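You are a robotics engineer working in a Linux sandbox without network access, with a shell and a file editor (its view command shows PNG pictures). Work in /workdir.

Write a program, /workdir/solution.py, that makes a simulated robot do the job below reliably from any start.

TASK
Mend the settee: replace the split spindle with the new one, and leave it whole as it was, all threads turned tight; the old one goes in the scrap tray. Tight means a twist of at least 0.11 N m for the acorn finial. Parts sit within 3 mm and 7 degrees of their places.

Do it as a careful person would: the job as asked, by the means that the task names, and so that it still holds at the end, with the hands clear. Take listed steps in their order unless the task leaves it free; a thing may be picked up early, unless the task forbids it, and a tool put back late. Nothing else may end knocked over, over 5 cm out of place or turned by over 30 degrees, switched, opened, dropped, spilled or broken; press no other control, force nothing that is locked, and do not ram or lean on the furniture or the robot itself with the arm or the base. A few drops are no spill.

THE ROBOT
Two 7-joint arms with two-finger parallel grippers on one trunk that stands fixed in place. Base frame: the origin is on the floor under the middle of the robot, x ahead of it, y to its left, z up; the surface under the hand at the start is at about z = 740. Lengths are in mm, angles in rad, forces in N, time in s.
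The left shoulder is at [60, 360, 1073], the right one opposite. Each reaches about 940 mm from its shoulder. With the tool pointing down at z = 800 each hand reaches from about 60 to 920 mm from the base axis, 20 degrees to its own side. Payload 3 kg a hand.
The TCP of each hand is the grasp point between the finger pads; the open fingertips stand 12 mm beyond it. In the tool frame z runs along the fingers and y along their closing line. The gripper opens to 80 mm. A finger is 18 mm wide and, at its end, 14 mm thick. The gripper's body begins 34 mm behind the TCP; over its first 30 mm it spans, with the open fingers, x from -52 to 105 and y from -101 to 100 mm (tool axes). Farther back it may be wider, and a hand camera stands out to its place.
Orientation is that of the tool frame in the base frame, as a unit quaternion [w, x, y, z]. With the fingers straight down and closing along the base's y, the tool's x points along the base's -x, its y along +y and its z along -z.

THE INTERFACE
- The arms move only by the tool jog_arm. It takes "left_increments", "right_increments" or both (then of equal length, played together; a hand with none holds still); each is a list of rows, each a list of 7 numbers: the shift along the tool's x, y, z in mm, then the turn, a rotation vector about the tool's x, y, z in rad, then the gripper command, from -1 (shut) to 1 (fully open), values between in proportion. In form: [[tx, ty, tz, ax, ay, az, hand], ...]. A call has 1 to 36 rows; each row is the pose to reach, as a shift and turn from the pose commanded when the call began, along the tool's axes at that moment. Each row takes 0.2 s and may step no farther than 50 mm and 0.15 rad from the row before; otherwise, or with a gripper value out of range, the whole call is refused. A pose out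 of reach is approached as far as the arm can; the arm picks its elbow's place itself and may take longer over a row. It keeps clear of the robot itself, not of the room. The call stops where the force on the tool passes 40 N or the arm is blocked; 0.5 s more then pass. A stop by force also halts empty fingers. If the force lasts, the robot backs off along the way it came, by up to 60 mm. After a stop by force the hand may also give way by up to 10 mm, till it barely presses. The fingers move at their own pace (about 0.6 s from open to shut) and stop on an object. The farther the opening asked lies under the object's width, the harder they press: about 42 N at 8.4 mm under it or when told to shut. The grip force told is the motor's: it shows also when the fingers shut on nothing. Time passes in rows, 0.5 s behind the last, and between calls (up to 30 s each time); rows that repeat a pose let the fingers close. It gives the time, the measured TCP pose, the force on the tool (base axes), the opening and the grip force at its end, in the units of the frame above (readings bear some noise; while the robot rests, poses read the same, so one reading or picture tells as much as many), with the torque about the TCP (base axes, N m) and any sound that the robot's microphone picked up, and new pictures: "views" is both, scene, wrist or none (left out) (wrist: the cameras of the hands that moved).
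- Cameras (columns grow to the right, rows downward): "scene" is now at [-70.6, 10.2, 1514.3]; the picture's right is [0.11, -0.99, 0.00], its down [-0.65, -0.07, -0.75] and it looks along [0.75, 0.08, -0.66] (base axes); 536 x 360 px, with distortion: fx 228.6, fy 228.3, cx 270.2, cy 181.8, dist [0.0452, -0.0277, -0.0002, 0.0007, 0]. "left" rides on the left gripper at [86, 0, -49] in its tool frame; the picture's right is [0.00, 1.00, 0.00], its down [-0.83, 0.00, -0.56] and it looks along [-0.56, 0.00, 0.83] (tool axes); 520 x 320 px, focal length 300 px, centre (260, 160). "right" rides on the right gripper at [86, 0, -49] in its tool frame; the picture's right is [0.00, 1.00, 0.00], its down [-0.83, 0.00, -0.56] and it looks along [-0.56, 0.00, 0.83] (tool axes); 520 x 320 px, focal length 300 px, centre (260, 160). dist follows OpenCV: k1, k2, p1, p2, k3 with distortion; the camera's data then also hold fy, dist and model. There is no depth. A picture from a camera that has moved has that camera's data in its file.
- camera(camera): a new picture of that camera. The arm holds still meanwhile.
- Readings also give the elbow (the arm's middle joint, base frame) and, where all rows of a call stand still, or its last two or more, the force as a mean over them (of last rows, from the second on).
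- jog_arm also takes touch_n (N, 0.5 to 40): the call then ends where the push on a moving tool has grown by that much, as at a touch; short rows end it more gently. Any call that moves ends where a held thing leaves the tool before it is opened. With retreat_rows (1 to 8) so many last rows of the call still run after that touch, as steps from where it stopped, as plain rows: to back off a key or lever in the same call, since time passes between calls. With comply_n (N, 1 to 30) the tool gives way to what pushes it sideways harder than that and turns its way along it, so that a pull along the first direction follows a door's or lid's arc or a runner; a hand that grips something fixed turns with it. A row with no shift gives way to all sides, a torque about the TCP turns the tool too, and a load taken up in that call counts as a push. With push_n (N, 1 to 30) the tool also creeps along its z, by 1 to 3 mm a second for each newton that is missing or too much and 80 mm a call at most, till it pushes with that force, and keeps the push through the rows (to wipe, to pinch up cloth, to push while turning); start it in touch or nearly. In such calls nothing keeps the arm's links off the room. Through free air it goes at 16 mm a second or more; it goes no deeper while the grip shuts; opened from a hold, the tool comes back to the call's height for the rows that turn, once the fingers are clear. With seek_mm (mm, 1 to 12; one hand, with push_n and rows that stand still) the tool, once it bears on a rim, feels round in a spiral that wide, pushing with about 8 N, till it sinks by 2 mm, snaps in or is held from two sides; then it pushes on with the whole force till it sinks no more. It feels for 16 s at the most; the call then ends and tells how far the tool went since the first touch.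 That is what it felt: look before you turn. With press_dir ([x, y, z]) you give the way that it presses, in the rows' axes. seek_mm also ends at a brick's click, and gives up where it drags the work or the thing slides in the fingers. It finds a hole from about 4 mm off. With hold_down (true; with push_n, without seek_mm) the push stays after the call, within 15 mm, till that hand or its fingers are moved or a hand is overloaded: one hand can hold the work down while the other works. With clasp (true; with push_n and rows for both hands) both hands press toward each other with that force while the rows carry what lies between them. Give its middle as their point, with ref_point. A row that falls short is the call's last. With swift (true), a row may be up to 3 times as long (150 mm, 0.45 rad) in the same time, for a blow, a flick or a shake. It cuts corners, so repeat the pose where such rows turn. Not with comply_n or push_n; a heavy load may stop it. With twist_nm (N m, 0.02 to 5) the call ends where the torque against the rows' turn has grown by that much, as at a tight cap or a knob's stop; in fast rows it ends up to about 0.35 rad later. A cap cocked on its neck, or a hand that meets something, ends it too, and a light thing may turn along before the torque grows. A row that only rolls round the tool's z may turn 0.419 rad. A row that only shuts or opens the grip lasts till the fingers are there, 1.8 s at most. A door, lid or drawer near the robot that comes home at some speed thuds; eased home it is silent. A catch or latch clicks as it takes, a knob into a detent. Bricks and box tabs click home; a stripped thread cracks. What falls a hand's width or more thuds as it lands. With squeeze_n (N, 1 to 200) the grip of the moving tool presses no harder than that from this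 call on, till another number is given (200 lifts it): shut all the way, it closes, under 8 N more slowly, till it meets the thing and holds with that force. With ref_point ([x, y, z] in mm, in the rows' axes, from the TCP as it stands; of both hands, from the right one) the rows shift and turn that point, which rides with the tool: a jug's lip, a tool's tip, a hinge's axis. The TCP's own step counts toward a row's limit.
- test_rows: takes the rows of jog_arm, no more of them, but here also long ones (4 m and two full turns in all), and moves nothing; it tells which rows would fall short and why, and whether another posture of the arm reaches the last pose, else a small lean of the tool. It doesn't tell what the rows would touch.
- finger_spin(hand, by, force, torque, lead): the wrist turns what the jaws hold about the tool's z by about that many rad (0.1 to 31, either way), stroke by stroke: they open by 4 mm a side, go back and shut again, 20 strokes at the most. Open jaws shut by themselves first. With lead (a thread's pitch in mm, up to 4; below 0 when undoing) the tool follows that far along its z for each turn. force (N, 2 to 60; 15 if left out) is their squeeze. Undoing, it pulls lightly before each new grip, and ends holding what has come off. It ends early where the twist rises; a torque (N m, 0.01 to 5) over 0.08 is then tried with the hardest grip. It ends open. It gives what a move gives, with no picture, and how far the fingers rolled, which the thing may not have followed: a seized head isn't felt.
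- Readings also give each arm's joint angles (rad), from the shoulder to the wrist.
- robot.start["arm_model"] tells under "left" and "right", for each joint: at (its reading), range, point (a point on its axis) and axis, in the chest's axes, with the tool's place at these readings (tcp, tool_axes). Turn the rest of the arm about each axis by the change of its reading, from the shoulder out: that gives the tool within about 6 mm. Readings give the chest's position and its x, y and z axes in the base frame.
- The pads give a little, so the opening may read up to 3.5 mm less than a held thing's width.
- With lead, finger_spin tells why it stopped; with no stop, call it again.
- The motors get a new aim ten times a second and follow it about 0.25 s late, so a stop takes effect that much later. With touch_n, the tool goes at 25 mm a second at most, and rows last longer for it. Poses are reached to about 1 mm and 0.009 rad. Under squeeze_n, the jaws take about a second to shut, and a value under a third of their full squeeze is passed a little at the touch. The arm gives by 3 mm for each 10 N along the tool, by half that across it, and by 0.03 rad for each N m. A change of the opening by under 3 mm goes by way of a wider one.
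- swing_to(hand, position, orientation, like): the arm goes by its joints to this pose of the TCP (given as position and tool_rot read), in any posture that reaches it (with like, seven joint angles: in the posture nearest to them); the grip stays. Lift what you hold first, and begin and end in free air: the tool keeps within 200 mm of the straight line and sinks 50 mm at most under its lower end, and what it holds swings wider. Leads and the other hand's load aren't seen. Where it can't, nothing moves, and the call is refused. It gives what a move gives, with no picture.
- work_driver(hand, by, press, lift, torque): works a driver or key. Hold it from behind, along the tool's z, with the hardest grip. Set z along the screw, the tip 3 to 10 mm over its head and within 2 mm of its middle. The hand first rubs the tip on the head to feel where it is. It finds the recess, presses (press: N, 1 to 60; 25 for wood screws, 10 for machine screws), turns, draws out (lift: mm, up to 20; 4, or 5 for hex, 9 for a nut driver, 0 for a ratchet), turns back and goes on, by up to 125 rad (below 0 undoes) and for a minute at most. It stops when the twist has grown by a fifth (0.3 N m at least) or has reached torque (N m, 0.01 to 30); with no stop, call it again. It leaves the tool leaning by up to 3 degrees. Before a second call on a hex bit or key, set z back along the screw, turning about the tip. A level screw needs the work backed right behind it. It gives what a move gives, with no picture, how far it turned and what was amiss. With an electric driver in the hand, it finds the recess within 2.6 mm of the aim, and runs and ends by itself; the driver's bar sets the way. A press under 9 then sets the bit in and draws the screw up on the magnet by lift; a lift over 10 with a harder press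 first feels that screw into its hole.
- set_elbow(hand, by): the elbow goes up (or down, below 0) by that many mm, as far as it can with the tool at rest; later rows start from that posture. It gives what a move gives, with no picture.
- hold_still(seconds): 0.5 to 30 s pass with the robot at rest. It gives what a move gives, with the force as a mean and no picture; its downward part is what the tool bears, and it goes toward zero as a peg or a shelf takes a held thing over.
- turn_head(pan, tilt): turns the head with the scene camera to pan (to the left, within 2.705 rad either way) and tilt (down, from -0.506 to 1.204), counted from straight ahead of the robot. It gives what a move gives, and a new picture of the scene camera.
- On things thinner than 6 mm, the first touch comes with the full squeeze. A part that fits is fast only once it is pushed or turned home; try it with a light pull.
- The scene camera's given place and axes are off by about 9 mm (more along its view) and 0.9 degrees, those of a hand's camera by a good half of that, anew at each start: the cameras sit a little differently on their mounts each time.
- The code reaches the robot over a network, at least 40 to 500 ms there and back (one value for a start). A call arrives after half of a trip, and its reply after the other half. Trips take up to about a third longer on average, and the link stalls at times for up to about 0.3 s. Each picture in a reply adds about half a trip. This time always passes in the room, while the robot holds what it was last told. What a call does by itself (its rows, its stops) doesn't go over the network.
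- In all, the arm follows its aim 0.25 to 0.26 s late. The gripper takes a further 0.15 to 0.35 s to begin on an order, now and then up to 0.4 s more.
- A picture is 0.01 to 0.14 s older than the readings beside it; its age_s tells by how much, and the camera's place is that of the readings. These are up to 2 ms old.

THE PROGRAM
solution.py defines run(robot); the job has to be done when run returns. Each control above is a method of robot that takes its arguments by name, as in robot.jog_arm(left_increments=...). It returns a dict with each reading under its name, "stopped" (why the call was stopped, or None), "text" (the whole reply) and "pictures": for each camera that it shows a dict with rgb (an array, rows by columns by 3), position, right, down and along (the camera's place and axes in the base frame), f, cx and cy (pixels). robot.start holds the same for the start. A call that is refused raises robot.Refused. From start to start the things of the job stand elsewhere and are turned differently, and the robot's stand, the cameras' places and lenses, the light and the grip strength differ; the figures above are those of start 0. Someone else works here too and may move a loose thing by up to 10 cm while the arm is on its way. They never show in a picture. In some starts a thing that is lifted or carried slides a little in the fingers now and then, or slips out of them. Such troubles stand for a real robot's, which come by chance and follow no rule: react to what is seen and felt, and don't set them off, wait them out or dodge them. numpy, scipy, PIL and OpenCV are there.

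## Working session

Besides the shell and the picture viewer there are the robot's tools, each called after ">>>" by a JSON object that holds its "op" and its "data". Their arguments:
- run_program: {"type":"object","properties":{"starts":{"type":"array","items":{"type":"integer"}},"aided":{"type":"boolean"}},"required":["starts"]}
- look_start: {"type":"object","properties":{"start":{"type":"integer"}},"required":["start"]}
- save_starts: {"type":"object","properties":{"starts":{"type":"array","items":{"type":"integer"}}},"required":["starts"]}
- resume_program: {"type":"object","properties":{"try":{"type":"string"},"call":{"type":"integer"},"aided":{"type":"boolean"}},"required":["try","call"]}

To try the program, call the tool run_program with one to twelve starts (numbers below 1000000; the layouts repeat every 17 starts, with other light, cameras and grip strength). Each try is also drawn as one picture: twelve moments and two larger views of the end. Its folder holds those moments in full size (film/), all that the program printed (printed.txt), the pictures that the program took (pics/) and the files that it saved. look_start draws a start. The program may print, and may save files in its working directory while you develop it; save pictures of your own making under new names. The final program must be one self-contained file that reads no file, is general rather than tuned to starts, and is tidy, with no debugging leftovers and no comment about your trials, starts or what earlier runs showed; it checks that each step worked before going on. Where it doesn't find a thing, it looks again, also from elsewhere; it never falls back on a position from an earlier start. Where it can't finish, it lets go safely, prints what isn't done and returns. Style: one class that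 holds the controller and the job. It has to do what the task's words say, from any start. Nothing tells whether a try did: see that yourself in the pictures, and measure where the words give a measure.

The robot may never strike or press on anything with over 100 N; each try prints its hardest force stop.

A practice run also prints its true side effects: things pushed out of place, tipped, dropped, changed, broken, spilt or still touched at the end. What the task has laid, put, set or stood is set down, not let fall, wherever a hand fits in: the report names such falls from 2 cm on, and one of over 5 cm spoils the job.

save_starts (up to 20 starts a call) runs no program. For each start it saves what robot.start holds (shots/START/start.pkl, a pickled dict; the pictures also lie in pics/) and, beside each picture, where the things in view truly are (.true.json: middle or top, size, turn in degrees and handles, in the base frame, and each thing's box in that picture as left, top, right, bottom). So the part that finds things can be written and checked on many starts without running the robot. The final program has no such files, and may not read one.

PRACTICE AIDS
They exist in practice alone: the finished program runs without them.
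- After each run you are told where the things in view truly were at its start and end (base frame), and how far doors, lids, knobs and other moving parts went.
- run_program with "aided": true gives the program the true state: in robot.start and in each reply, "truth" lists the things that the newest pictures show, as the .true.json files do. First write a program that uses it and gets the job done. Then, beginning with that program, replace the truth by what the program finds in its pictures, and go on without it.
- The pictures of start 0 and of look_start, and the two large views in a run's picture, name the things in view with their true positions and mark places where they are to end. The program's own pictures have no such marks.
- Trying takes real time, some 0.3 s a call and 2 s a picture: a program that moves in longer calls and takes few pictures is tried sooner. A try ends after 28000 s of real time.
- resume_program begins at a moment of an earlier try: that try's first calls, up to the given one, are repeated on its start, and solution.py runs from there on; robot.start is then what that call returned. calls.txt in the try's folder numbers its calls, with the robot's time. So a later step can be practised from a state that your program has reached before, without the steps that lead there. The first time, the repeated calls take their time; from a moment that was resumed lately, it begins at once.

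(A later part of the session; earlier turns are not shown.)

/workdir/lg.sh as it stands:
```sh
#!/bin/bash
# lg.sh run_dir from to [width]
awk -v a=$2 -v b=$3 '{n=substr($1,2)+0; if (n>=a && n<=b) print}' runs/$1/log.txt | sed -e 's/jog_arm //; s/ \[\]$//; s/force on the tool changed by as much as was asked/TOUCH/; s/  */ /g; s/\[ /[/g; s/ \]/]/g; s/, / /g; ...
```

>>> {"op": "run_program", "data": {"starts": [53,55,63,64,65,66,67,68]}}

```text
start 53: the program ran to its end; ended at 633 s after 351 calls; force stops 0; side effects: none; picture: runs/032_start53/film.png
truly, at the start (base frame, mm): settee seat middle [661.0, 116.0, 851.0], turned -132.0 degrees; long back rod middle [733.0, 136.0, 878.0], turned -132.0 degrees; long back rod middle [705.0, 105.0, 878.0], turned -132.0 degrees; long back rod middle [677.0, 73.0, 878.0], turned -132.0 degrees; long back rod middle [649.0, 42.0, 878.0], turned -132.0 degrees; spindle middle [701.0, 221.0, 847.0], turned -132.0 degrees; spindle middle [497.0, 59.0, 774.0], turned -150.0 degrees; arm rest middle [731.0, 194.0, 876.0], turned -132.0 degrees; post bobbin middle [761.0, 168.0, 907.0], turned -132.0 degrees; arm rest middle [591.0, 37.0, 876.0], turned -132.0 degrees; post bobbin middle [621.0, 11.0, 907.0], turned -132.0 degrees; crest rail middle [691.0, 89.0, 943.0], turned -132.0 degrees; acorn finial middle [761.0, 168.0, 972.0], turned -132.0 degrees; acorn finial middle [621.0, 11.0, 972.0], turned -132.0 degrees; split spindle middle [561.0, 64.0, 847.0], turned -132.0 degrees; doll scrap tray top [590.0, -150.0, 744.0], turned -90.0 degrees
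truly, at the end (base frame, mm): settee seat middle [667.0, 114.0, 851.0], turned -134.0 degrees; long back rod middle [739.0, 132.0, 878.0], turned -137.0 degrees; long back rod middle [710.0, 102.0, 878.0], turned -135.0 degrees; long back rod middle [681.0, 72.0, 878.0], turned -133.0 degrees; long back rod middle [652.0, 41.0, 878.0], turned -133.0 degrees; spindle middle [711.0, 218.0, 847.0], turned -134.0 degrees; spindle middle [565.0, 66.0, 847.0], turned -159.0 degrees; arm rest middle [739.0, 190.0, 876.0], turned -134.0 degrees; post bobbin middle [768.0, 163.0, 907.0], turned -135.0 degrees; arm rest middle [594.0, 39.0, 876.0], turned -134.0 degrees; post bobbin middle [623.0, 11.0, 907.0], turned -128.0 degrees; crest rail middle [696.0, 87.0, 943.0], turned -134.0 degrees; acorn finial middle [768.0, 163.0, 972.0], turned -131.0 degrees; acorn finial middle [623.0, 11.0, 972.0], turned 133.0 degrees; split spindle middle [582.0, -155.0, 754.0], turned 113.0 degrees; doll scrap tray top [591.0, -150.0, 744.0], turned -90.0 degrees
The settee is mended.
calls 351 pics 61 time 633.4

start 55: the program ran to its end; ended at 680 s after 352 calls; force stops 0; side effects: none; picture: runs/032_start55/film.png
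truly, at the start (base frame, mm): settee seat middle [477.0, 5.0, 851.0], turned -91.0 degrees; long back rod middle [517.0, 68.0, 878.0], turned -91.0 degrees; long back rod middle [517.0, 26.0, 878.0], turned -91.0 degrees; long back rod middle [516.0, -16.0, 878.0], turned -91.0 degrees; long back rod middle [516.0, -58.0, 878.0], turned -91.0 degrees; spindle middle [437.0, 111.0, 847.0], turned -91.0 degrees; spindle middle [687.0, 78.0, 774.0], turned 32.0 degrees; arm rest middle [477.0, 110.0, 876.0], turned -91.0 degrees; post bobbin middle [517.0, 110.0, 907.0], turned -91.0 degrees; arm rest middle [476.0, -100.0, 876.0], turned -91.0 degrees; post bobbin middle [516.0, -100.0, 907.0], turned -91.0 degrees; crest rail middle [516.0, 5.0, 943.0], turned -91.0 degrees; acorn finial middle [517.0, 110.0, 972.0], turned -91.0 degrees; acorn finial middle [516.0, -100.0, 972.0], turned -91.0 degrees; split spindle middle [436.0, -99.0, 847.0], turned -91.0 degrees; doll scrap tray top [693.0, -96.0, 744.0], turned -31.0 degrees
truly, at the end (base frame, mm): settee seat middle [478.0, 10.0, 851.0], turned -92.0 degrees; long back rod middle [520.0, 71.0, 878.0], turned -95.0 degrees; long back rod middle [519.0, 29.0, 878.0], turned -93.0 degrees; long back rod middle [517.0, -13.0, 878.0], turned -93.0 degrees; long back rod middle [516.0, -55.0, 878.0], turned -92.0 degrees; spindle middle [443.0, 116.0, 847.0], turned -93.0 degrees; spindle middle [434.0, -94.0, 847.0], turned -159.0 degrees; arm rest middle [482.0, 114.0, 876.0], turned -92.0 degrees; post bobbin middle [522.0, 113.0, 907.0], turned -93.0 degrees; arm rest middle [474.0, -95.0, 876.0], turned -92.0 degrees; post bobbin middle [514.0, -97.0, 907.0], turned -80.0 degrees; crest rail middle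 [518.0, 8.0, 943.0], turned -92.0 degrees; acorn finial middle [522.0, 113.0, 972.0], turned -92.0 degrees; acorn finial middle [514.0, -97.0, 972.0], turned -6.0 degrees; split spindle middle [686.0, -104.0, 754.0], turned 157.0 degrees; doll scrap tray top [693.0, -96.0, 744.0], turned -32.0 degrees
The settee is mended.
calls 352 pics 61 time 680.0

start 63: the program ran to its end; ended at 654 s after 354 calls; force stops 0; side effects: none; picture: runs/032_start63/film.png
truly, at the start (base frame, mm): settee seat middle [717.0, 12.0, 851.0], turned -126.0 degrees; long back rod middle [787.0, 39.0, 878.0], turned -126.0 degrees; long back rod middle [762.0, 5.0, 878.0], turned -126.0 degrees; long back rod middle [737.0, -29.0, 878.0], turned -126.0 degrees; long back rod middle [713.0, -63.0, 878.0], turned -126.0 degrees; spindle middle [747.0, 120.0, 847.0], turned -126.0 degrees; spindle middle [654.0, 256.0, 774.0], turned 155.0 degrees; arm rest middle [779.0, 97.0, 876.0], turned -126.0 degrees; post bobbin middle [811.0, 73.0, 907.0], turned -126.0 degrees; arm rest middle [656.0, -73.0, 876.0], turned -126.0 degrees; post bobbin middle [688.0, -97.0, 907.0], turned -126.0 degrees; crest rail middle [750.0, -12.0, 943.0], turned -126.0 degrees; acorn finial middle [811.0, 73.0, 972.0], turned -126.0 degrees; acorn finial middle [688.0, -97.0, 972.0], turned -126.0 degrees; split spindle middle [623.0, -50.0, 847.0], turned -126.0 degrees; doll scrap tray top [588.0, -211.0, 744.0], turned -28.0 degrees
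truly, at the end (base frame, mm): settee seat middle [699.0, 21.0, 851.0], turned -118.0 degrees; long back rod middle [764.0, 57.0, 878.0], turned -117.0 degrees; long back rod middle [744.0, 20.0, 878.0], turned -117.0 degrees; long back rod middle [724.0, -16.0, 878.0], turned -118.0 degrees; long back rod middle [705.0, -54.0, 878.0], turned -118.0 degrees; spindle middle [714.0, 132.0, 847.0], turned -118.0 degrees; spindle middle [614.0, -53.0, 847.0], turned -100.0 degrees; arm rest middle [749.0, 113.0, 876.0], turned -118.0 degrees; post bobbin middle [784.0, 94.0, 907.0], turned -123.0 degrees; arm rest middle [650.0, -72.0, 876.0], turned -118.0 degrees; post bobbin middle [685.0, -90.0, 907.0], turned -113.0 degrees; crest rail middle [734.0, 2.0, 943.0], turned -118.0 degrees; acorn finial middle [784.0, 94.0, 972.0], turned -118.0 degrees; acorn finial middle [685.0, -91.0, 972.0], turned 3.0 degrees; split spindle middle [590.0, -221.0, 754.0], turned 180.0 degrees; doll scrap tray top [588.0, -211.0, 744.0], turned -28.0 degrees
The settee is mended.
calls 354 pics 66 time 654.3

start 64: the program ran to its end; ended at 734 s after 364 calls; force stops 0; side effects: none; picture: runs/032_start64/film.png
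truly, at the start (base frame, mm): settee seat middle [550.0, -47.0, 851.0], turned -85.0 degrees; long back rod middle [584.0, 19.0, 878.0], turned -85.0 degrees; long back rod middle [588.0, -23.0, 878.0], turned -85.0 degrees; long back rod middle [592.0, -64.0, 878.0], turned -85.0 degrees; long back rod middle [595.0, -106.0, 878.0], turned -85.0 degrees; spindle middle [501.0, 54.0, 847.0], turned -85.0 degrees; spindle middle [522.0, 210.0, 774.0], turned -139.0 degrees; arm rest middle [541.0, 58.0, 876.0], turned -85.0 degrees; post bobbin middle [581.0, 61.0, 907.0], turned -85.0 degrees; arm rest middle [559.0, -152.0, 876.0], turned -85.0 degrees; post bobbin middle [599.0, -148.0, 907.0], turned -85.0 degrees; crest rail middle [590.0, -43.0, 943.0], turned -85.0 degrees; acorn finial middle [581.0, 61.0, 972.0], turned -85.0 degrees; acorn finial middle [599.0, -148.0, 972.0], turned -85.0 degrees; split spindle middle [519.0, -155.0, 847.0], turned -85.0 degrees; doll scrap tray top [590.0, -300.0, 744.0], turned -90.0 degrees
truly, at the end (base frame, mm): settee seat middle [553.0, -51.0, 851.0], turned -86.0 degrees; long back rod middle [589.0, 14.0, 878.0], turned -86.0 degrees; long back rod middle [592.0, -28.0, 878.0], turned -86.0 degrees; long back rod middle [595.0, -70.0, 878.0], turned -86.0 degrees; long back rod middle [597.0, -111.0, 878.0], turned -86.0 degrees; spindle middle [506.0, 51.0, 847.0], turned -85.0 degrees; spindle middle [521.0, -159.0, 847.0], turned 56.0 degrees; arm rest middle [546.0, 53.0, 876.0], turned -86.0 degrees; post bobbin middle [586.0, 56.0, 907.0], turned -87.0 degrees; arm rest middle [560.0, -156.0, 876.0], turned -86.0 degrees; post bobbin middle [600.0, -153.0, 907.0], turned -77.0 degrees; crest rail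 middle [593.0, -49.0, 943.0], turned -86.0 degrees; acorn finial middle [586.0, 56.0, 972.0], turned -86.0 degrees; acorn finial middle [601.0, -153.0, 972.0], turned -26.0 degrees; split spindle middle [600.0, -300.0, 754.0], turned -92.0 degrees; doll scrap tray top [590.0, -300.0, 744.0], turned -90.0 degrees
The settee is mended.
calls 364 pics 61 time 733.5

start 65: the program ran to its end; ended at 684 s after 347 calls; force stops 0; side effects: none; picture: runs/032_start65/film.png
truly, at the start (base frame, mm): settee seat middle [551.0, -113.0, 851.0], turned -122.0 degrees; long back rod middle [618.0, -81.0, 878.0], turned -122.0 degrees; long back rod middle [596.0, -117.0, 878.0], turned -122.0 degrees; long back rod middle [573.0, -152.0, 878.0], turned -122.0 degrees; long back rod middle [551.0, -188.0, 878.0], turned -122.0 degrees; spindle middle [573.0, -3.0, 847.0], turned -122.0 degrees; spindle middle [786.0, -8.0, 774.0], turned -153.0 degrees; arm rest middle [607.0, -24.0, 876.0], turned -122.0 degrees; post bobbin middle [640.0, -46.0, 907.0], turned -122.0 degrees; arm rest middle [494.0, -202.0, 876.0], turned -122.0 degrees; post bobbin middle [528.0, -223.0, 907.0], turned -122.0 degrees; crest rail middle [584.0, -135.0, 943.0], turned -122.0 degrees; acorn finial middle [641.0, -46.0, 972.0], turned -122.0 degrees; acorn finial middle [528.0, -223.0, 972.0], turned -122.0 degrees; split spindle middle [461.0, -181.0, 847.0], turned -122.0 degrees; doll scrap tray top [774.0, -243.0, 744.0], turned -155.0 degrees
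truly, at the end (base frame, mm): settee seat middle [552.0, -111.0, 851.0], turned -125.0 degrees; long back rod middle [621.0, -82.0, 878.0], turned -125.0 degrees; long back rod middle [596.0, -117.0, 878.0], turned -125.0 degrees; long back rod middle [572.0, -151.0, 878.0], turned -125.0 degrees; long back rod middle [548.0, -185.0, 878.0], turned -126.0 degrees; spindle middle [579.0, -2.0, 847.0], turned -124.0 degrees; spindle middle [458.0, -174.0, 847.0], turned -70.0 degrees; arm rest middle [612.0, -26.0, 876.0], turned -125.0 degrees; post bobbin middle [645.0, -48.0, 907.0], turned -126.0 degrees; arm rest middle [491.0, -196.0, 876.0], turned -125.0 degrees; post bobbin middle [524.0, -220.0, 907.0], turned -112.0 degrees; crest rail middle [584.0, -134.0, 943.0], turned -125.0 degrees; acorn finial middle [645.0, -48.0, 972.0], turned -125.0 degrees; acorn finial middle [524.0, -220.0, 972.0], turned -33.0 degrees; split spindle middle [773.0, -253.0, 754.0], turned -153.0 degrees; doll scrap tray top [774.0, -242.0, 744.0], turned -155.0 degrees
The settee is mended.
calls 347 pics 62 time 683.9

start 66: the program ran to its end; ended at 729 s after 345 calls; force stops 0; side effects: none; picture: runs/032_start66/film.png
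truly, at the start (base frame, mm): settee seat middle [718.0, 9.0, 851.0], turned -104.0 degrees; long back rod middle [772.0, 61.0, 878.0], turned -104.0 degrees; long back rod middle [762.0, 20.0, 878.0], turned -104.0 degrees; long back rod middle [751.0, -21.0, 878.0], turned -104.0 degrees; long back rod middle [741.0, -62.0, 878.0], turned -104.0 degrees; spindle middle [704.0, 121.0, 847.0], turned -104.0 degrees; spindle middle [474.0, 177.0, 774.0], turned -61.0 degrees; arm rest middle [743.0, 111.0, 876.0], turned -104.0 degrees; post bobbin middle [782.0, 102.0, 907.0], turned -104.0 degrees; arm rest middle [692.0, -93.0, 876.0], turned -104.0 degrees; post bobbin middle [731.0, -102.0, 907.0], turned -104.0 degrees; crest rail middle [756.0, 0.0, 943.0], turned -104.0 degrees; acorn finial middle [782.0, 102.0, 972.0], turned -104.0 degrees; acorn finial middle [731.0, -102.0, 972.0], turned -104.0 degrees; split spindle middle [654.0, -83.0, 847.0], turned -104.0 degrees; doll scrap tray top [499.0, -106.0, 744.0], turned -137.0 degrees
truly, at the end (base frame, mm): settee seat middle [720.0, 7.0, 851.0], turned -105.0 degrees; long back rod middle [775.0, 57.0, 878.0], turned -106.0 degrees; long back rod middle [764.0, 17.0, 878.0], turned -106.0 degrees; long back rod middle [753.0, -24.0, 878.0], turned -106.0 degrees; long back rod middle [742.0, -64.0, 878.0], turned -105.0 degrees; spindle middle [709.0, 119.0, 847.0], turned -105.0 degrees; spindle middle [654.0, -84.0, 847.0], turned 104.0 degrees; arm rest middle [747.0, 108.0, 876.0], turned -105.0 degrees; post bobbin middle [786.0, 98.0, 907.0], turned -106.0 degrees; arm rest middle [693.0, -94.0, 876.0], turned -105.0 degrees; post bobbin middle [731.0, -104.0, 907.0], turned -97.0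 degrees; crest rail middle [758.0, -3.0, 943.0], turned -105.0 degrees; acorn finial middle [786.0, 98.0, 972.0], turned -105.0 degrees; acorn finial middle [731.0, -105.0, 972.0], turned 176.0 degrees; split spindle middle [491.0, -108.0, 753.0], turned 22.0 degrees; doll scrap tray top [499.0, -106.0, 744.0], turned -137.0 degrees
The settee is mended.
calls 345 pics 61 time 728.4

start 67: the program ran to its end; ended at 714 s after 366 calls; force stops 0; side effects: none; picture: runs/032_start67/film.png
truly, at the start (base frame, mm): settee seat middle [531.0, -29.0, 851.0], turned -40.0 degrees; long back rod middle [509.0, 42.0, 878.0], turned -40.0 degrees; long back rod middle [541.0, 15.0, 878.0], turned -40.0 degrees; long back rod middle [573.0, -12.0, 878.0], turned -40.0 degrees; long back rod middle [605.0, -40.0, 878.0], turned -40.0 degrees; spindle middle [425.0, 8.0, 847.0], turned -40.0 degrees; spindle middle [765.0, 14.0, 774.0], turned -116.0 degrees; arm rest middle [451.0, 39.0, 876.0], turned -40.0 degrees; post bobbin middle [477.0, 69.0, 907.0], turned -40.0 degrees; arm rest middle [611.0, -97.0, 876.0], turned -40.0 degrees; post bobbin middle [637.0, -67.0, 907.0], turned -40.0 degrees; crest rail middle [557.0, 1.0, 943.0], turned -40.0 degrees; acorn finial middle [477.0, 69.0, 972.0], turned -40.0 degrees; acorn finial middle [637.0, -67.0, 972.0], turned -40.0 degrees; split spindle middle [585.0, -128.0, 847.0], turned -40.0 degrees; doll scrap tray top [559.0, -247.0, 744.0], turned 49.0 degrees
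truly, at the end (base frame, mm): settee seat middle [531.0, -26.0, 851.0], turned -41.0 degrees; long back rod middle [510.0, 46.0, 878.0], turned -42.0 degrees; long back rod middle [541.0, 18.0, 878.0], turned -41.0 degrees; long back rod middle [573.0, -10.0, 878.0], turned -41.0 degrees; long back rod middle [604.0, -37.0, 878.0], turned -41.0 degrees; spindle middle [426.0, 14.0, 847.0], turned -42.0 degrees; spindle middle [583.0, -125.0, 847.0], turned -3.0 degrees; arm rest middle [452.0, 43.0, 876.0], turned -41.0 degrees; post bobbin middle [478.0, 74.0, 907.0], turned -41.0 degrees; arm rest middle [609.0, -95.0, 876.0], turned -42.0 degrees; post bobbin middle [636.0, -65.0, 907.0], turned -35.0 degrees; crest rail middle [557.0, 4.0, 943.0], turned -41.0 degrees; acorn finial middle [478.0, 74.0, 972.0], turned -40.0 degrees; acorn finial middle [636.0, -65.0, 972.0], turned 11.0 degrees; split spindle middle [565.0, -253.0, 754.0], turned -136.0 degrees; doll scrap tray top [559.0, -247.0, 744.0], turned 49.0 degrees
Trying to screw the near finial on: the right finial is not where it was
The settee is mended.
calls 366 pics 69 time 713.8

start 68: the program ran to its end; ended at 738 s after 369 calls; force stops 0; side effects: none; picture: runs/032_start68/film.png
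truly, at the start (base frame, mm): settee seat middle [683.0, 82.0, 851.0], turned -59.0 degrees; long back rod middle [685.0, 156.0, 878.0], turned -59.0 degrees; long back rod middle [706.0, 120.0, 878.0], turned -59.0 degrees; long back rod middle [728.0, 84.0, 878.0], turned -59.0 degrees; long back rod middle [749.0, 48.0, 878.0], turned -59.0 degrees; spindle middle [595.0, 151.0, 847.0], turned -59.0 degrees; spindle middle [642.0, 327.0, 774.0], turned 174.0 degrees; arm rest middle [629.0, 172.0, 876.0], turned -59.0 degrees; post bobbin middle [663.0, 192.0, 907.0], turned -59.0 degrees; arm rest middle [737.0, -8.0, 876.0], turned -59.0 degrees; post bobbin middle [771.0, 12.0, 907.0], turned -59.0 degrees; crest rail middle [717.0, 102.0, 943.0], turned -59.0 degrees; acorn finial middle [663.0, 192.0, 972.0], turned -59.0 degrees; acorn finial middle [771.0, 12.0, 972.0], turned -59.0 degrees; split spindle middle [702.0, -29.0, 847.0], turned -59.0 degrees; doll scrap tray top [690.0, -150.0, 744.0], turned -90.0 degrees
truly, at the end (base frame, mm): settee seat middle [664.0, 79.0, 851.0], turned -70.0 degrees; long back rod middle [680.0, 151.0, 878.0], turned -70.0 degrees; long back rod middle [694.0, 112.0, 878.0], turned -71.0 degrees; long back rod middle [709.0, 73.0, 878.0], turned -70.0 degrees; long back rod middle [723.0, 33.0, 878.0], turned -70.0 degrees; spindle middle [590.0, 163.0, 847.0], turned -69.0 degrees; spindle middle [663.0, -34.0, 847.0], turned -8.0 degrees; arm rest middle [628.0, 177.0, 876.0], turned -70.0 degrees; post bobbin middle [665.0, 191.0, 907.0], turned -70.0 degrees; arm rest middle [700.0, -20.0, 876.0], turned -70.0 degrees; post bobbin middle [737.0, -6.0, 907.0], turned -59.0 degrees; crest rail middle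 [701.0, 92.0, 943.0], turned -70.0 degrees; acorn finial middle [665.0, 191.0, 972.0], turned -70.0 degrees; acorn finial middle [737.0, -6.0, 972.0], turned 144.0 degrees; split spindle middle [696.0, -155.0, 754.0], turned -135.0 degrees; doll scrap tray top [690.0, -150.0, 744.0], turned -90.0 degrees
The settee is mended.
calls 369 pics 66 time 737.9
```

```bash
cd /workdir; ls runs | tail -10; for r in runs/032_start*; do echo "== $r"; grep "hold_still" $r/log.txt | sed 's/.*hold_still//' | cut -c1-90; grep "TROUBLE:" $r/log.txt | cut -c1-160; done; cat runs/032_start63/printed.txt | tail -5; ls runs/032_start63
```

```text
030_start62
031_start55
032_start53
032_start55
032_start63
032_start64
032_start65
032_start66
032_start67
032_start68
== runs/032_start53
== runs/032_start55
== runs/032_start63
== runs/032_start64
== runs/032_start65
== runs/032_start66
== runs/032_start67
#246 t479 r11.2 TROUBLE: RuntimeError('the right finial is not where it was') ['put_finial_on', 'fetch', 'pick_up', 'reach_for']
== runs/032_start68
The settee is mended.
calls 354 pics 66 time 654.3
calls.txt
film
film.png
log.txt
pics
printed.txt
shots.pkl
solution.py
state_143.pkl
state_166.pkl
state_190.pkl
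state_220.pkl
state_244.pkl
state_257.pkl
state_315.pkl
state_349.pkl
state_35.pkl
state_353.pkl
state_354.pkl
state_84.pkl
```

View /workdir/runs/032_start68/film.png

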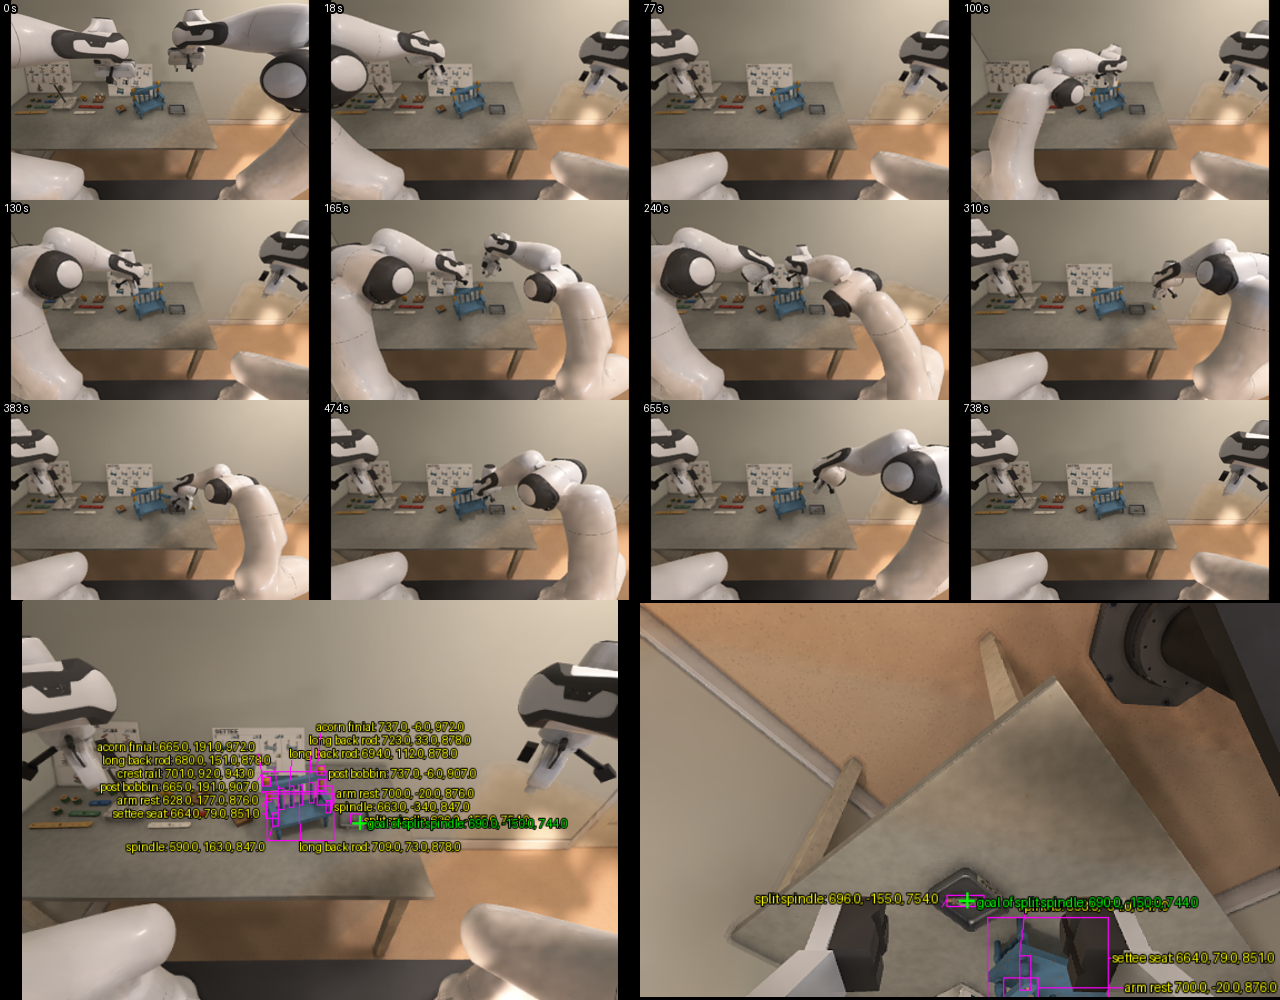

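```bash
cd /workdir && for n in 032_start53 032_start55 032_start64 032_start66; do r=runs/$n; echo "== $n"; a=$(grep "===== take the near" $r/log.txt | head -1 | sed 's/#\([0-9]*\).*/\1/'); b=$(grep "===== ease" $r/log.txt | head -1 | sed 's/#\([0-9]*\).*/\1/'); ./lg.sh $n $((b+18)) $((a-14)) 100 | grep -v "refit\|route\|search" | sed 's/ t[0-9]* r[0-9.]*//'; done
```

```text
== 032_start53
#82 left [764.5 168.9 975.8] F [-0.1 0.0 0.4] T [0.0 0.01 0.0] op 48.0 w1.20 
#84 right [625.2 11.7 972.6] F [-0.4 -0.7 1.0] T [0.0 0.01 -0.02] op 27.3 w2.45 
#85 right [625.0 11.4 973.6] F [-1.2 -0.4 -0.3] T [0.2 0.0 -0.04] op 27.3 w-2.38 
#86 right [625.2 11.2 973.6] F [0.1 -2.1 0.4] T [0.03 0.02 0.02] op 27.0 w2.29 
#87 right [624.6 11.8 974.6] F [-1.1 -1.7 0.4] T [0.03 -0.01 0.01] op 27.0 w-2.54 
#88 right [624.6 12.7 974.2] F [-0.2 -0.3 -0.2] T [-0.01 0.03 0.04] op 26.7 w2.28 
#89 right [625.0 11.9 975.1] F [-0.5 -0.7 -0.7] T [0.12 0.07 0.01] op 26.7 w-2.55 
#90 right [626.0 10.7 975.3] F [-1.0 -1.6 -0.2] T [-0.02 0.02 -0.01] op 26.6 w2.28 
#91 right [625.2 11.2 976.6] F [-1.4 -1.3 -0.3] T [0.06 0.0 -0.04] op 26.6 w-2.56 
#92 right [624.5 11.6 976.8] F [-0.6 -0.3 0.6] T [0.0 0.02 -0.02] op 26.6 w2.29 
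#93 right [625.4 12.0 977.7] F [-0.4 1.7 -0.5] T [0.06 -0.01 0.03] op 26.6 w-2.54 
#94 right [625.3 12.1 977.7] F [0.1 -0.4 0.0] T [0.01 0.0 0.0] op 26.6 w2.29 
#95 right [625.5 11.2 978.3] F [1.4 -0.7 -0.3] T [0.0 -0.01 0.03] op 26.6 w-2.56 
#96 right [624.7 11.3 977.4] F [0.1 0.2 -0.1] T [0.01 0.03 -0.01] op 26.6 w2.29 
#97 right [625.5 12.0 978.3] F [-2.0 -2.5 0.4] T [0.01 -0.01 0.04] op 26.6 w-2.56 
#98 right [625.2 11.3 984.6] F [-0.3 1.1 -5.2] T [-0.16 0.13 -0.03] op 26.6 w-2.56 
#100 right [626.7 11.1 981.2] F [-0.7 -3.1 0.9] T [0.17 -0.09 0.0] op 26.6 w-2.56 
#101 right [626.3 10.3 978.5] F [-0.8 -1.2 -0.3] T [0.03 0.03 -0.01] op 26.7 w2.30 
#102 right [625.6 12.2 981.0] F [0.0 0.1 0.9] T [0.01 0.03 -0.02] op 26.7 w-2.54 
#103 right [625.6 10.5 987.4] F [0.0 0.5 -0.6] T [-0.01 -0.02 -0.01] op 26.7 w-2.54 
#106 left [781.5 203.3 1058.1] F [0.1 0.5 -0.3] T [-0.01 0.0 0.0] op 48.0 w1.16 
#108 right [625.6 11.9 1017.0] F [-0.5 -0.2 0.4] T [-0.01 0.0 0.02] op 26.7 w-2.55 
== 032_start55
#85 right [517.7 -99.4 973.2] F [1.4 -0.3 -0.2] T [0.01 0.04 -0.06] op 27.2 w2.55 
#86 right [518.4 -98.3 974.1] F [0.1 -0.2 -1.8] T [-0.04 0.0 -0.01] op 27.2 w-2.54 
#87 right [517.8 -97.8 974.7] F [0.3 -0.6 -0.9] T [0.0 0.04 -0.02] op 26.8 w2.54 
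#88 right [517.8 -97.5 975.8] F [0.6 2.9 2.1] T [-0.05 0.0 0.0] op 26.8 w-2.55 
#89 right [517.9 -98.2 974.8] F [1.5 -0.6 -0.1] T [-0.01 -0.04 0.0] op 26.9 w2.54 
#90 right [518.4 -98.1 976.0] F [1.9 -1.4 -0.6] T [0.01 -0.06 -0.01] op 26.9 w-2.54 
#91 right [518.0 -98.1 976.7] F [-0.1 0.1 0.2] T [0.01 0.01 -0.02] op 26.9 w2.54 
#92 right [518.7 -97.9 977.8] F [0.9 -0.2 0.2] T [0.04 -0.02 0.0] op 26.9 w-2.55 
#93 right [518.4 -98.3 977.8] F [0.1 -0.9 0.2] T [0.0 0.03 -0.03] op 27.0 w2.55 
#94 right [517.7 -98.5 978.7] F [0.2 0.2 -0.7] T [0.02 0.05 0.02] op 26.9 w-2.55 
#95 right [518.0 -98.5 978.3] F [0.1 -1.1 0.2] T [0.01 0.0 -0.03] op 27.1 w2.54 
#96 right [518.3 -98.0 979.4] F [-0.1 -1.2 -0.4] T [0.01 -0.02 -0.03] op 27.0 w-2.55 
#97 right [518.6 -98.0 979.5] F [-0.1 -0.1 -0.2] T [0.0 -0.05 -0.02] op 27.0 w2.55 
#98 right [517.9 -97.9 980.6] F [-0.7 -0.5 0.1] T [-0.03 -0.02 0.01] op 27.0 w-2.55 
#99 right [518.8 -97.8 985.2] F [-0.2 -0.8 -5.1] T [-0.24 -0.1 0.05] op 27.0 w-2.54 
#101 right [519.8 -98.5 980.6] F [0.2 -3.0 1.1] T [0.18 0.01 0.03] op 27.0 w-2.56 
#102 right [518.5 -98.7 979.2] F [0.6 -2.1 -0.6] T [-0.01 0.12 -0.03] op 27.0 w2.55 
#103 right [518.1 -98.0 981.5] F [0.0 -0.9 0.5] T [0.0 0.01 0.0] op 27.0 w-2.54 
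#104 right [517.2 -99.0 987.6] F [-0.1 0.5 -0.3] T [0.01 0.01 -0.02] op 27.0 w-2.55 
#107 left [528.9 152.0 1054.9] F [-0.1 -0.1 0.4] T [0.01 0.01 0.01] op 47.8 w1.04 
== 032_start64
#87 left [580.1 60.3 976.2] F [-0.2 -0.5 0.8] T [0.02 0.0 0.04] op 48.0 w0.91 
#89 right [602.4 -149.0 972.7] F [-0.5 0.1 -0.7] T [0.01 -0.05 -0.02] op 27.0 w2.51 
#90 right [601.9 -148.9 974.2] F [0.6 -2.1 -0.8] T [-0.01 0.05 -0.01] op 27.0 w-2.50 
#91 right [602.6 -150.1 974.4] F [0.7 -0.9 0.2] T [-0.03 0.0 0.01] op 26.9 w2.45 
#92 right [602.1 -149.7 975.6] F [0.2 -2.1 0.9] T [0.01 0.01 -0.03] op 26.9 w-2.56 
#93 right [602.4 -149.6 975.4] F [1.5 -0.8 0.2] T [0.0 -0.01 -0.02] op 26.9 w2.48 
#94 right [602.6 -149.3 976.5] F [0.5 0.0 0.8] T [-0.01 -0.02 0.0] op 26.9 w-2.54 
#95 right [602.4 -148.6 976.8] F [1.0 0.8 0.8] T [-0.01 0.03 0.0] op 26.8 w2.46 
#96 right [602.9 -148.3 978.0] F [-0.7 2.1 2.7] T [0.01 0.03 0.05] op 26.8 w-2.57 
#97 right [602.7 -149.9 977.6] F [0.3 0.3 -0.2] T [-0.04 0.0 0.02] op 26.9 w2.46 
#98 right [602.9 -149.5 978.4] F [0.4 -3.0 0.7] T [-0.03 0.05 -0.03] op 26.9 w-2.54 
#99 right [601.4 -149.3 977.9] F [-1.0 -0.8 0.5] T [0.0 -0.02 -0.01] op 26.9 w2.47 
#100 right [601.5 -148.9 979.3] F [-0.3 0.6 -1.1] T [-0.14 -0.02 -0.01] op 26.9 w-2.55 
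#101 right [601.5 -149.3 979.5] F [-0.7 0.3 -0.1] T [-0.04 -0.02 0.0] op 26.8 w2.46 
#102 right [602.0 -149.3 980.7] F [-0.1 -0.3 -1.8] T [0.02 -0.01 0.06] op 26.8 w-2.55 
#103 right [602.0 -149.7 986.4] F [0.0 0.2 -4.7] T [-0.26 -0.09 0.02] op 26.8 w-2.54 
#105 right [601.7 -149.7 981.3] F [0.0 -1.4 -0.6] T [0.18 0.06 0.04] op 26.8 w-2.55 
#106 right [602.5 -148.3 980.6] F [-0.1 0.0 0.1] T [-0.02 -0.09 0.03] op 26.8 w2.48 
#107 right [602.2 -148.9 982.1] F [0.2 2.1 0.5] T [0.03 -0.01 -0.01] op 26.8 w-2.55 
#108 right [602.4 -148.5 988.1] F [-0.7 0.3 -0.3] T [0.0 0.0 0.01] op 26.8 w-2.55 
#111 left [585.8 98.3 1056.4] F [-0.1 0.4 -0.4] T [0.0 -0.01 0.0] op 48.1 w0.87 
#113 right [603.0 -149.2 1016.9] F [0.6 1.0 -0.6] T [0.0 0.06 -0.03] op 26.8 w-2.56 
== 032_start66
#85 right [733.4 -102.4 972.7] F [-0.1 -0.5 -0.1] T [0.01 -0.03 0.0] op 27.2 w2.40 
#86 right [733.7 -101.7 973.5] F [-0.4 -0.2 0.2] T [0.01 0.03 0.0] op 27.2 w-2.39 
#87 right [733.8 -102.8 974.3] F [0.6 -1.1 0.2] T [0.02 -0.02 -0.03] op 26.8 w2.25 
#88 right [734.4 -102.8 975.3] F [0.0 -2.4 0.0] T [-0.03 -0.03 0.0] op 26.8 w-2.55 
#89 right [734.0 -102.3 973.8] F [0.8 -2.0 0.2] T [0.02 0.03 0.0] op 26.8 w2.25 
#90 right [733.9 -102.2 975.1] F [0.0 -1.3 0.1] T [-0.01 0.01 0.0] op 26.8 w-2.55 
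#91 right [733.9 -101.7 976.1] F [-1.2 -0.5 1.4] T [0.01 -0.01 -0.04] op 27.1 w2.25 
#92 right [733.1 -101.9 977.2] F [1.1 1.9 -0.8] T [0.01 0.0 -0.01] op 27.1 w-2.56 
#93 right [733.1 -102.1 977.1] F [0.8 -0.2 0.3] T [0.0 0.01 0.01] op 27.1 w2.26 
#94 right [733.3 -101.7 978.2] F [0.7 0.9 -0.5] T [-0.03 0.0 0.05] op 27.1 w-2.55 
#95 right [734.4 -101.9 977.4] F [1.0 -1.3 -0.3] T [0.01 0.03 0.01] op 26.9 w2.26 
#96 right [733.6 -101.9 978.4] F [-0.4 0.2 0.5] T [0.0 -0.04 -0.02] op 26.9 w-2.55 
#97 right [733.3 -102.0 978.6] F [0.6 2.1 2.2] T [0.0 0.0 -0.03] op 27.0 w2.26 
#98 right [733.3 -102.2 980.0] F [-1.3 1.2 -0.1] T [0.01 0.01 -0.01] op 27.0 w-2.56 
#99 right [733.3 -103.0 984.4] F [-0.4 0.4 -4.1] T [-0.25 -0.04 0.0] op 27.0 w-2.55 
#101 right [733.7 -104.0 981.5] F [0.2 -2.5 0.8] T [0.07 -0.02 -0.03] op 27.0 w-2.56 
#102 right [733.5 -102.5 980.1] F [-0.4 -0.7 0.0] T [-0.03 -0.01 0.0] op 27.0 w2.27 
#103 right [733.8 -101.8 981.0] F [-0.5 2.6 0.0] T [0.04 0.02 0.01] op 27.0 w-2.54 
#104 right [734.4 -102.0 986.9] F [0.2 0.0 -0.1] T [0.0 -0.01 0.01] op 27.0 w-2.54 
#107 left [782.8 140.5 1057.1] F [0.8 0.0 -0.2] T [-0.01 0.01 0.0] op 47.6 w0.72 
```

```bash
cd /workdir && n=032_start55; r=runs/$n; a=$(grep "===== put the split" $r/log.txt | head -1 | sed 's/#\([0-9]*\).*/\1/'); b=$(grep "===== fit the new" $r/log.txt | head -1 | sed 's/#\([0-9]*\).*/\1/'); ./lg.sh $n $((a+7)) $((b-4)) 140 | grep -v "refit 1v 0...s settee 0... | new spindle [^|]*$" | sed 's/ t[0-9]* r[0-9.]*//'; echo; a=$(grep "===== press" $r/log.txt | head -1 | sed 's/#\([0-9]*\).*/\1/'); b=$(grep "===== tighten the far" $r/log.txt | head -1 | sed 's/#\([0-9]*\).*/\1/'); ./lg.sh $n $((a+10)) $b 140 | grep -v "refit 1v 0...s settee 0... | right finial [^|]*$" | sed 's/ t[0-9]* r[0-9.]*//'
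```

```text
#178 left [689.6 77.9 779.7] F [-0.6 -0.3 0.5] T [0.01 0.0 -0.01] op 32.4 w1.69 
#179 left [689.6 77.9 779.9] F [0.6 -0.5 0.0] T [0.0 0.02 -0.01] op 17.5 w1.69 
#180 left [686.3 76.7 860.4] F [-0.2 0.5 -1.4] T [0.0 0.0 -0.04] op 17.5 w1.68 
#180 route 3 legs 0.8s
#184 left [437.9 -98.2 912.2] F [0.4 -0.2 -0.4] T [-0.01 0.03 0.03] op 17.5 w-2.29 
#185 refit 1v 0.3s settee 0.23 | new spindle [0.6 -1.5 6.2] r[-171.6 -34.2 25.8] m0.13/33
#185 refit 1v 0.3s settee 0.23 | new spindle [1. -1.5 8.6] r[-171.6 -34.2 25.8] m0.05/36
#185 refit 1v 0.2s settee 0.23 | new spindle [1.6 -1.5 10.6] r[-171.6 -34.2 25.8] m0.09/39
#185 refit 1v 0.1s settee 0.23 | new spindle [2.5 -1.5 12.7] r[-171.6 -34.2 25.8] m0.05/37
#185 refit 1v 0.1s settee 0.23 | new spindle [3.2 -1.5 14.7] r[-171.6 -34.2 25.8] m0.02/51
#185 refit 1v 0.1s settee 0.23 | new spindle [3.7 -1.4 16.5] r[-171.6 -34.2 25.8] m0.00/56
#185 refit 1v 0.1s settee 0.23 | new spindle [4.3 -1.4 18.5] r[-171.6 -34.2 25.8] m0.00/57
#185 refit 1v 0.1s settee 0.23 | new spindle [4.9 -1.4 20.4] r[-171.6 -34.2 25.8] m0.00/59
#185 refit 1v 0.5s settee 0.96 | new spindle [-0.2 0.4 7.4] r[-171.9 -34.2 24.8] m0.62/27 | settee [478.6 6.6 739.2] r[-0. -0. -90
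#186 left [435.7 -98.8 873.8] F [0.1 -0.3 0.7] T [-0.03 0.0 0.0] op 17.5 w-2.32 
#187 left [436.4 -99.8 874.8] F [-1.1 -0.9 -0.2] T [-0.01 0.01 -0.03] op 17.5 w-2.31 
#188 left [436.2 -99.7 874.7] F [0.9 0.3 -0.2] T [0.01 0.0 0.04] op 17.5 w-2.32 
#189 left [436.4 -99.6 874.7] F [0.5 -0.3 -0.1] T [-0.02 -0.02 -0.02] op 17.5 w-2.32 
#190 refit 1v 0.2s settee 0.76 | new spindle [-0.9 0.6 7.4] r[-171.9 -34.2 24.8] m0.84/27
#190 refit 1v 0.2s settee 0.76 | new spindle [0.6 0.5 10.3] r[-171.9 -34.2 24.8] m0.13/26
#190 refit 1v 0.2s settee 0.76 | new spindle [1.3 0.3 12.2] r[-171.9 -34.2 24.8] m0.03/26
#190 refit 1v 0.2s settee 0.76 | new spindle [1.8 0.5 14.1] r[-171.9 -34.2 24.8] m0.00/35
#190 refit 1v 0.2s settee 0.76 | new spindle [2.4 0.5 16.] r[-171.9 -34.2 24.8] m0.00/43
#190 refit 1v 0.3s settee 0.76 | new spindle [2.9 0.5 17.9] r[-171.9 -34.2 24.8] m0.00/48
#190 refit 1v 0.3s settee 0.76 | new spindle [3.5 0.5 19.9] r[-171.9 -34.2 24.8] m0.00/46
#190 refit 1v 0.2s settee 0.76 | new spindle [4.1 0.5 21.8] r[-171.9 -34.2 24.8] m0.00/46
#190 refit 1v 0.4s settee 0.96 | new spindle [-1.1 0.4 8.] r[-172.3 -34.3 23.3] m0.77/26 | settee [479.1 7.1 739.2] r[-0. -0. -90
#191 left [436.0 -99.6 872.3] F [0.0 -0.3 -0.5] T [0.01 0.01 -0.04] op 17.5 w-2.29 
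#192 left [436.5 -98.6 871.1] F [0.5 0.3 -0.1] T [0.0 0.0 0.01] op 17.5 w-2.29 
#193 left [435.3 -98.6 871.2] F [-0.1 0.1 0.3] T [-0.03 -0.02 -0.01] op 17.5 w-2.30 
#194 left [436.5 -98.7 872.2] F [-0.3 0.3 -0.5] T [-0.02 0.0 -0.01] op 17.5 w-2.29 
#195 left [435.4 -99.4 853.2] F [0.3 0.3 0.4] T [-0.02 -0.05 0.02] op 17.5 w-2.32 row 13 (left TOUCH

#253 right [541.4 -273.9 836.5] F [0.3 1.0 0.2] T [0.02 0.0 -0.03] op 27.2 w0.96 
#253 route 2 legs 0.2s
#256 right [517.9 -97.1 1033.4] F [0.6 0.3 0.3] T [-0.01 0.01 -0.02] op 27.2 w0.19 
#257 right [517.9 -96.8 1034.4] F [0.3 -0.9 0.6] T [-0.01 0.0 0.02] op 27.2 w0.20 
#258 right [518.0 -96.9 1032.8] F [-0.6 0.0 0.1] T [0.0 -0.01 0.01] op 27.2 w0.19 
#259 right [516.9 -96.4 1033.3] F [-0.4 -0.3 -0.4] T [0.0 -0.02 -0.01] op 27.2 w0.19 
#260 refit 1v 0.2s settee 0.90 | right finial [0.3 -0.5 0.5] r[0.2 179.9 -0.] m0.68/45
#260 refit 1v 0.2s settee 0.90 | right finial [0.8 -1.5 3.6] r[0.2 179.9 -0.] m0.04/45
#260 refit 1v 0.2s settee 0.90 | right finial [0.9 -1.5 5.7] r[0.2 179.9 -0.] m0.04/45
#260 refit 1v 0.1s settee 0.90 | right finial [1. -1.5 7.8] r[0.2 179.9 -0.] m0.09/48
#260 refit 1v 0.2s settee 0.90 | right finial [0.9 -1.5 9.7] r[0.2 179.9 -0.] m0.00/50
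#260 refit 1v 0.2s settee 0.90 | right finial [1.1 -1.5 11.9] r[0.2 179.9 -0.] m0.08/58
#260 refit 1v 0.2s settee 0.89 | right finial [0.8 -1.6 13.6] r[0.2 179.9 -0.] m0.04/68
#260 refit 1v 0.2s settee 0.89 | right finial [0.8 -1.7 15.6] r[0.2 179.9 -0.] m0.03/73
#260 refit 1v 0.3s settee 0.94 | right finial [-0. -0.3 0.9] r[0.2 179.2 0.] m0.82/46 | settee [478.9 7.1 739.2] r[-0. -0. -90.1]
#261 right [517.8 -97.5 996.7] F [-0.1 -0.5 0.5] T [0.05 -0.06 -0.02] op 27.2 w0.21 
#262 right [517.9 -97.5 996.5] F [-0.4 0.1 0.3] T [0.0 -0.01 0.0] op 27.1 w0.20 
#263 right [518.7 -97.8 996.5] F [0.0 0.1 0.3] T [-0.02 0.02 0.01] op 27.2 w0.21 
#264 right [518.5 -97.8 996.5] F [0.1 0.4 0.2] T [0.01 0.02 0.0] op 27.2 w0.21 
#265 refit 1v 0.2s settee 0.94 | right finial [0.2 -0.2 0.5] r[0.2 179.2 0.] m0.89/41
#265 refit 1v 0.3s settee 0.95 | right finial [-0.2 -0.2 3.7] r[0.2 179.2 0.] m0.26/42
#265 refit 1v 0.3s settee 0.95 | right finial [-0.4 -0.1 5.8] r[0.2 179.2 0.] m0.17/43
#265 refit 1v 0.3s settee 0.95 | right finial [-0.5 -0.2 7.5] r[0.2 179.2 0.] m0.12/44
#265 refit 1v 0.3s settee 0.96 | right finial [-0.1 -0.3 9.8] r[0.2 179.2 0.] m0.00/48
#265 refit 1v 0.2s settee 0.97 | right finial [-0.1 -0.2 11.9] r[0.2 179.2 0.] m0.00/61
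#265 refit 1v 0.2s settee 0.97 | right finial [-0.1 -0.2 13.9] r[0.2 179.2 0.] m0.00/66
#265 refit 1v 0.3s settee 0.97 | right finial [0.5 -0.1 16.5] r[0.2 179.2 0.] m0.08/81
#265 refit 1v 0.6s settee 0.94 | right finial [0.5 -0.1 0.2] r[0.2 179.2 0.] m0.90/45 | settee [478.8 7.1 739.2] r[-0. -0. -90.1]
#266 right [518.1 -97.5 996.0] F [-0.1 -0.2 0.1] T [-0.01 0.03 0.0] op 26.8 w-2.54 
#267 right [518.0 -98.5 987.7] F [0.3 -0.3 -0.7] T [0.04 0.0 0.02] op 26.8 w-2.56 
#268 right [517.8 -98.3 988.0] F [-1.0 0.1 0.7] T [0.0 -0.05 0.04] op 26.8 w-2.56 
#269 right [517.5 -99.2 987.9] F [0.1 0.4 -0.1] T [0.0 0.0 -0.01] op 26.8 w-2.56 
#270 right [517.6 -99.0 987.4] F [-0.3 0.7 0.0] T [0.04 0.04 0.03] op 26.8 w-2.56 
#271 right [517.9 -99.2 980.0] F [0.2 0.5 0.3] T [0.03 0.1 0.01] op 26.8 w-2.56 row 6 (right TOUCH
#272 right [518.1 -99.6 979.5] F [1.1 -2.7 0.0] T [-0.17 0.11 -0.02] op 26.8 w2.55 
#273 right [517.0 -99.1 984.2] F [0.9 0.3 -4.2] T [-0.26 -0.06 -0.02] op 26.8 w2.55 
#275 right [519.2 -100.2 980.3] F [1.3 -4.0 2.3] T [0.22 0.21 0.01] op 26.8 w2.53 
#280 refit 1v 0.4s settee 0.93 | settee [479.9 7.7 739.2] r[-0. -0. -90.7] m0.95/132
#285 left [520.8 113.1 974.6] F [0.0 0.0 0.4] T [0.01 -0.01 -0.04] op 47.6 w1.10 
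#287 right [518.5 -98.2 979.5] F [0.9 1.0 0.9] T [0.0 -0.01 0.02] op 26.9 w-2.54 
#288 right [518.6 -99.5 978.7] F [-0.2 1.5 -0.4] T [-0.05 0.02 0.0] op 26.8 w2.54 
#289 right [518.0 -99.4 978.0] F [1.3 -0.3 -0.8] T [0.02 0.03 -0.04] op 26.9 w-2.55 
#290 right [518.4 -99.5 977.2] F [1.4 -0.8 0.0] T [-0.03 -0.02 -0.03] op 26.9 w2.55 
#291 right [517.9 -98.6 978.0] F [-0.5 -0.6 -0.7] T [-0.01 -0.01 0.03] op 26.9 w-2.55 
#292 right [517.9 -98.9 977.0] F [-0.6 0.7 -0.1] T [-0.15 0.09 -0.04] op 26.4 w2.55 
#293 right [518.3 -98.8 975.9] F [0.7 -0.8 0.0] T [0.01 -0.02 0.01] op 27.0 w-2.54 
#294 right [519.0 -99.2 974.9] F [0.9 1.6 0.1] T [-0.09 0.01 -0.01] op 27.0 w2.54 
#295 right [517.8 -99.0 974.8] F [0.4 0.3 -0.8] T [0.0 0.0 -0.03] op 26.9 w-2.53 
#296 right [517.9 -98.6 974.3] F [0.5 -0.4 0.2] T [-0.16 -0.02 -0.01] op 26.9 w2.55 
#297 right [517.8 -98.9 975.2] F [0.3 -0.4 0.7] T [0.02 0.0 0.03] op 26.8 w-2.56 
#298 right [518.4 -98.2 974.3] F [1.1 -0.7 0.3] T [-0.04 0.02 0.0] op 26.8 w2.55 
#299 right [517.7 -98.1 975.2] F [0.9 -0.6 -0.2] T [0.01 0.02 0.0] op 26.8 w-2.55 
#300 right [517.7 -98.1 974.8] F [1.1 -1.5 0.9] T [0.08 -0.04 -0.01] op 26.8 w-0.59 row 7 (right torque grew by the amount asked
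#301 right [517.6 -98.1 974.8] F [0.7 -1.2 0.0] T [-0.01 -0.02 0.15] op 26.7 w-0.53 
#302 right [517.5 -98.1 974.8] F [0.9 -0.2 -0.4] T [0.02 0.0 0.13] op 26.7 w-0.47 
#303 right [517.5 -98.1 974.8] F [0.2 -0.5 -0.7] T [0.01 0.0 0.2] op 26.7 w-0.40 
#304 right [517.5 -98.1 974.8] F [-0.1 -1.3 0.0] T [-0.03 -0.01 0.2] op 26.7 w-0.34 
#307 left [531.9 152.6 1053.9] F [-0.3 -0.3 0.0] T [0.03 -0.02 0.01] op 47.8 w1.06 
#311 refit 1v 0.3s settee 0.96 | settee [480.1 8. 739.2] r[-0. -0. -91.3] m0.97/268
#311 refit 1v 0.3s settee 0.97 | right finial d[0. 0. 0.6] r[0. 0. -0.] m0.80/54
#311 ===== screw the near finial on state saved
#313 refit 1v 0.3s settee 0.98 | settee [480.1 8.1 739.2] r[-0. -0. -91.5] m0.98/315
#315 refit 2v 0.8s settee 0.99 | settee [480.3 7.9 739.2] r[-0. -0. -91.4] m0.98/573 | crest rail d[-0. 0. 0.2] r[0. 0.2 0.] m0.9
#319 refit 1v 0.4s settee 0.94 | settee [478.8 8.9 739.2] r[-0. -0. -91.8] m0.94/136
#322 left [522.6 112.6 975.2] F [-0.3 -0.9 0.6] T [-0.01 -0.04 0.03] op 47.8 w0.30 
#325 refit 1v 0.4s settee 0.98 | settee [479.1 7.6 739.2] r[-0. -0. -91.1] m0.96/133
#330 right [515.8 -98.2 973.8] F [-0.2 0.3 -0.6] T [0.0 -0.01 -0.04] op 47.6 w-1.05 
#332 left [521.9 113.3 975.7] F [1.0 -0.1 1.0] T [-0.01 0.01 0.0] op 26.8 w-2.55 
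#333 left [522.0 113.3 974.6] F [0.4 2.7 1.4] T [0.11 -0.03 0.01] op 26.8 w2.54 
#334 left [522.9 112.3 974.7] F [1.0 -1.5 0.4] T [-0.01 -0.04 0.0] op 26.8 w-2.54 
#335 left [522.0 112.9 973.6] F [-0.1 -0.2 0.7] T [0.0 -0.03 0.07] op 26.8 w2.28 row 13 (left torque grew by the amount asked
#336 left [522.1 113.0 973.9] F [-0.1 0.2 0.2] T [-0.02 0.03 0.03] op 26.8 w1.05 
#337 left [522.2 113.0 973.8] F [-0.8 1.1 3.1] T [0.01 0.04 0.11] op 26.7 w1.11 
#338 left [522.2 113.0 973.8] F [-0.4 -1.0 2.3] T [0.14 0.04 0.19] op 26.7 w1.18 
#339 left [522.2 113.0 973.8] F [-0.1 -0.7 0.8] T [-0.02 -0.04 0.13] op 26.7 w1.25 
#340 left [522.3 112.9 973.8] F [0.6 -0.4 1.0] T [-0.01 -0.02 0.35] op 26.8 w1.31 
#343 right [524.4 -136.5 1054.2] F [-1.0 -1.4 0.4] T [0.03 -0.03 0.0] op 47.5 w-1.00 
#347 refit 1v 0.4s settee 0.97 | settee [477.8 10. 739.2] r[-0. -0. -92.4] m0.96/252
#347 refit 1v 0.4s settee 0.95 | left finial d[0. 0. 0.4] m0.82/55
#347 ===== tighten the far finial state saved
#347 ===== put the settee back state saved
```

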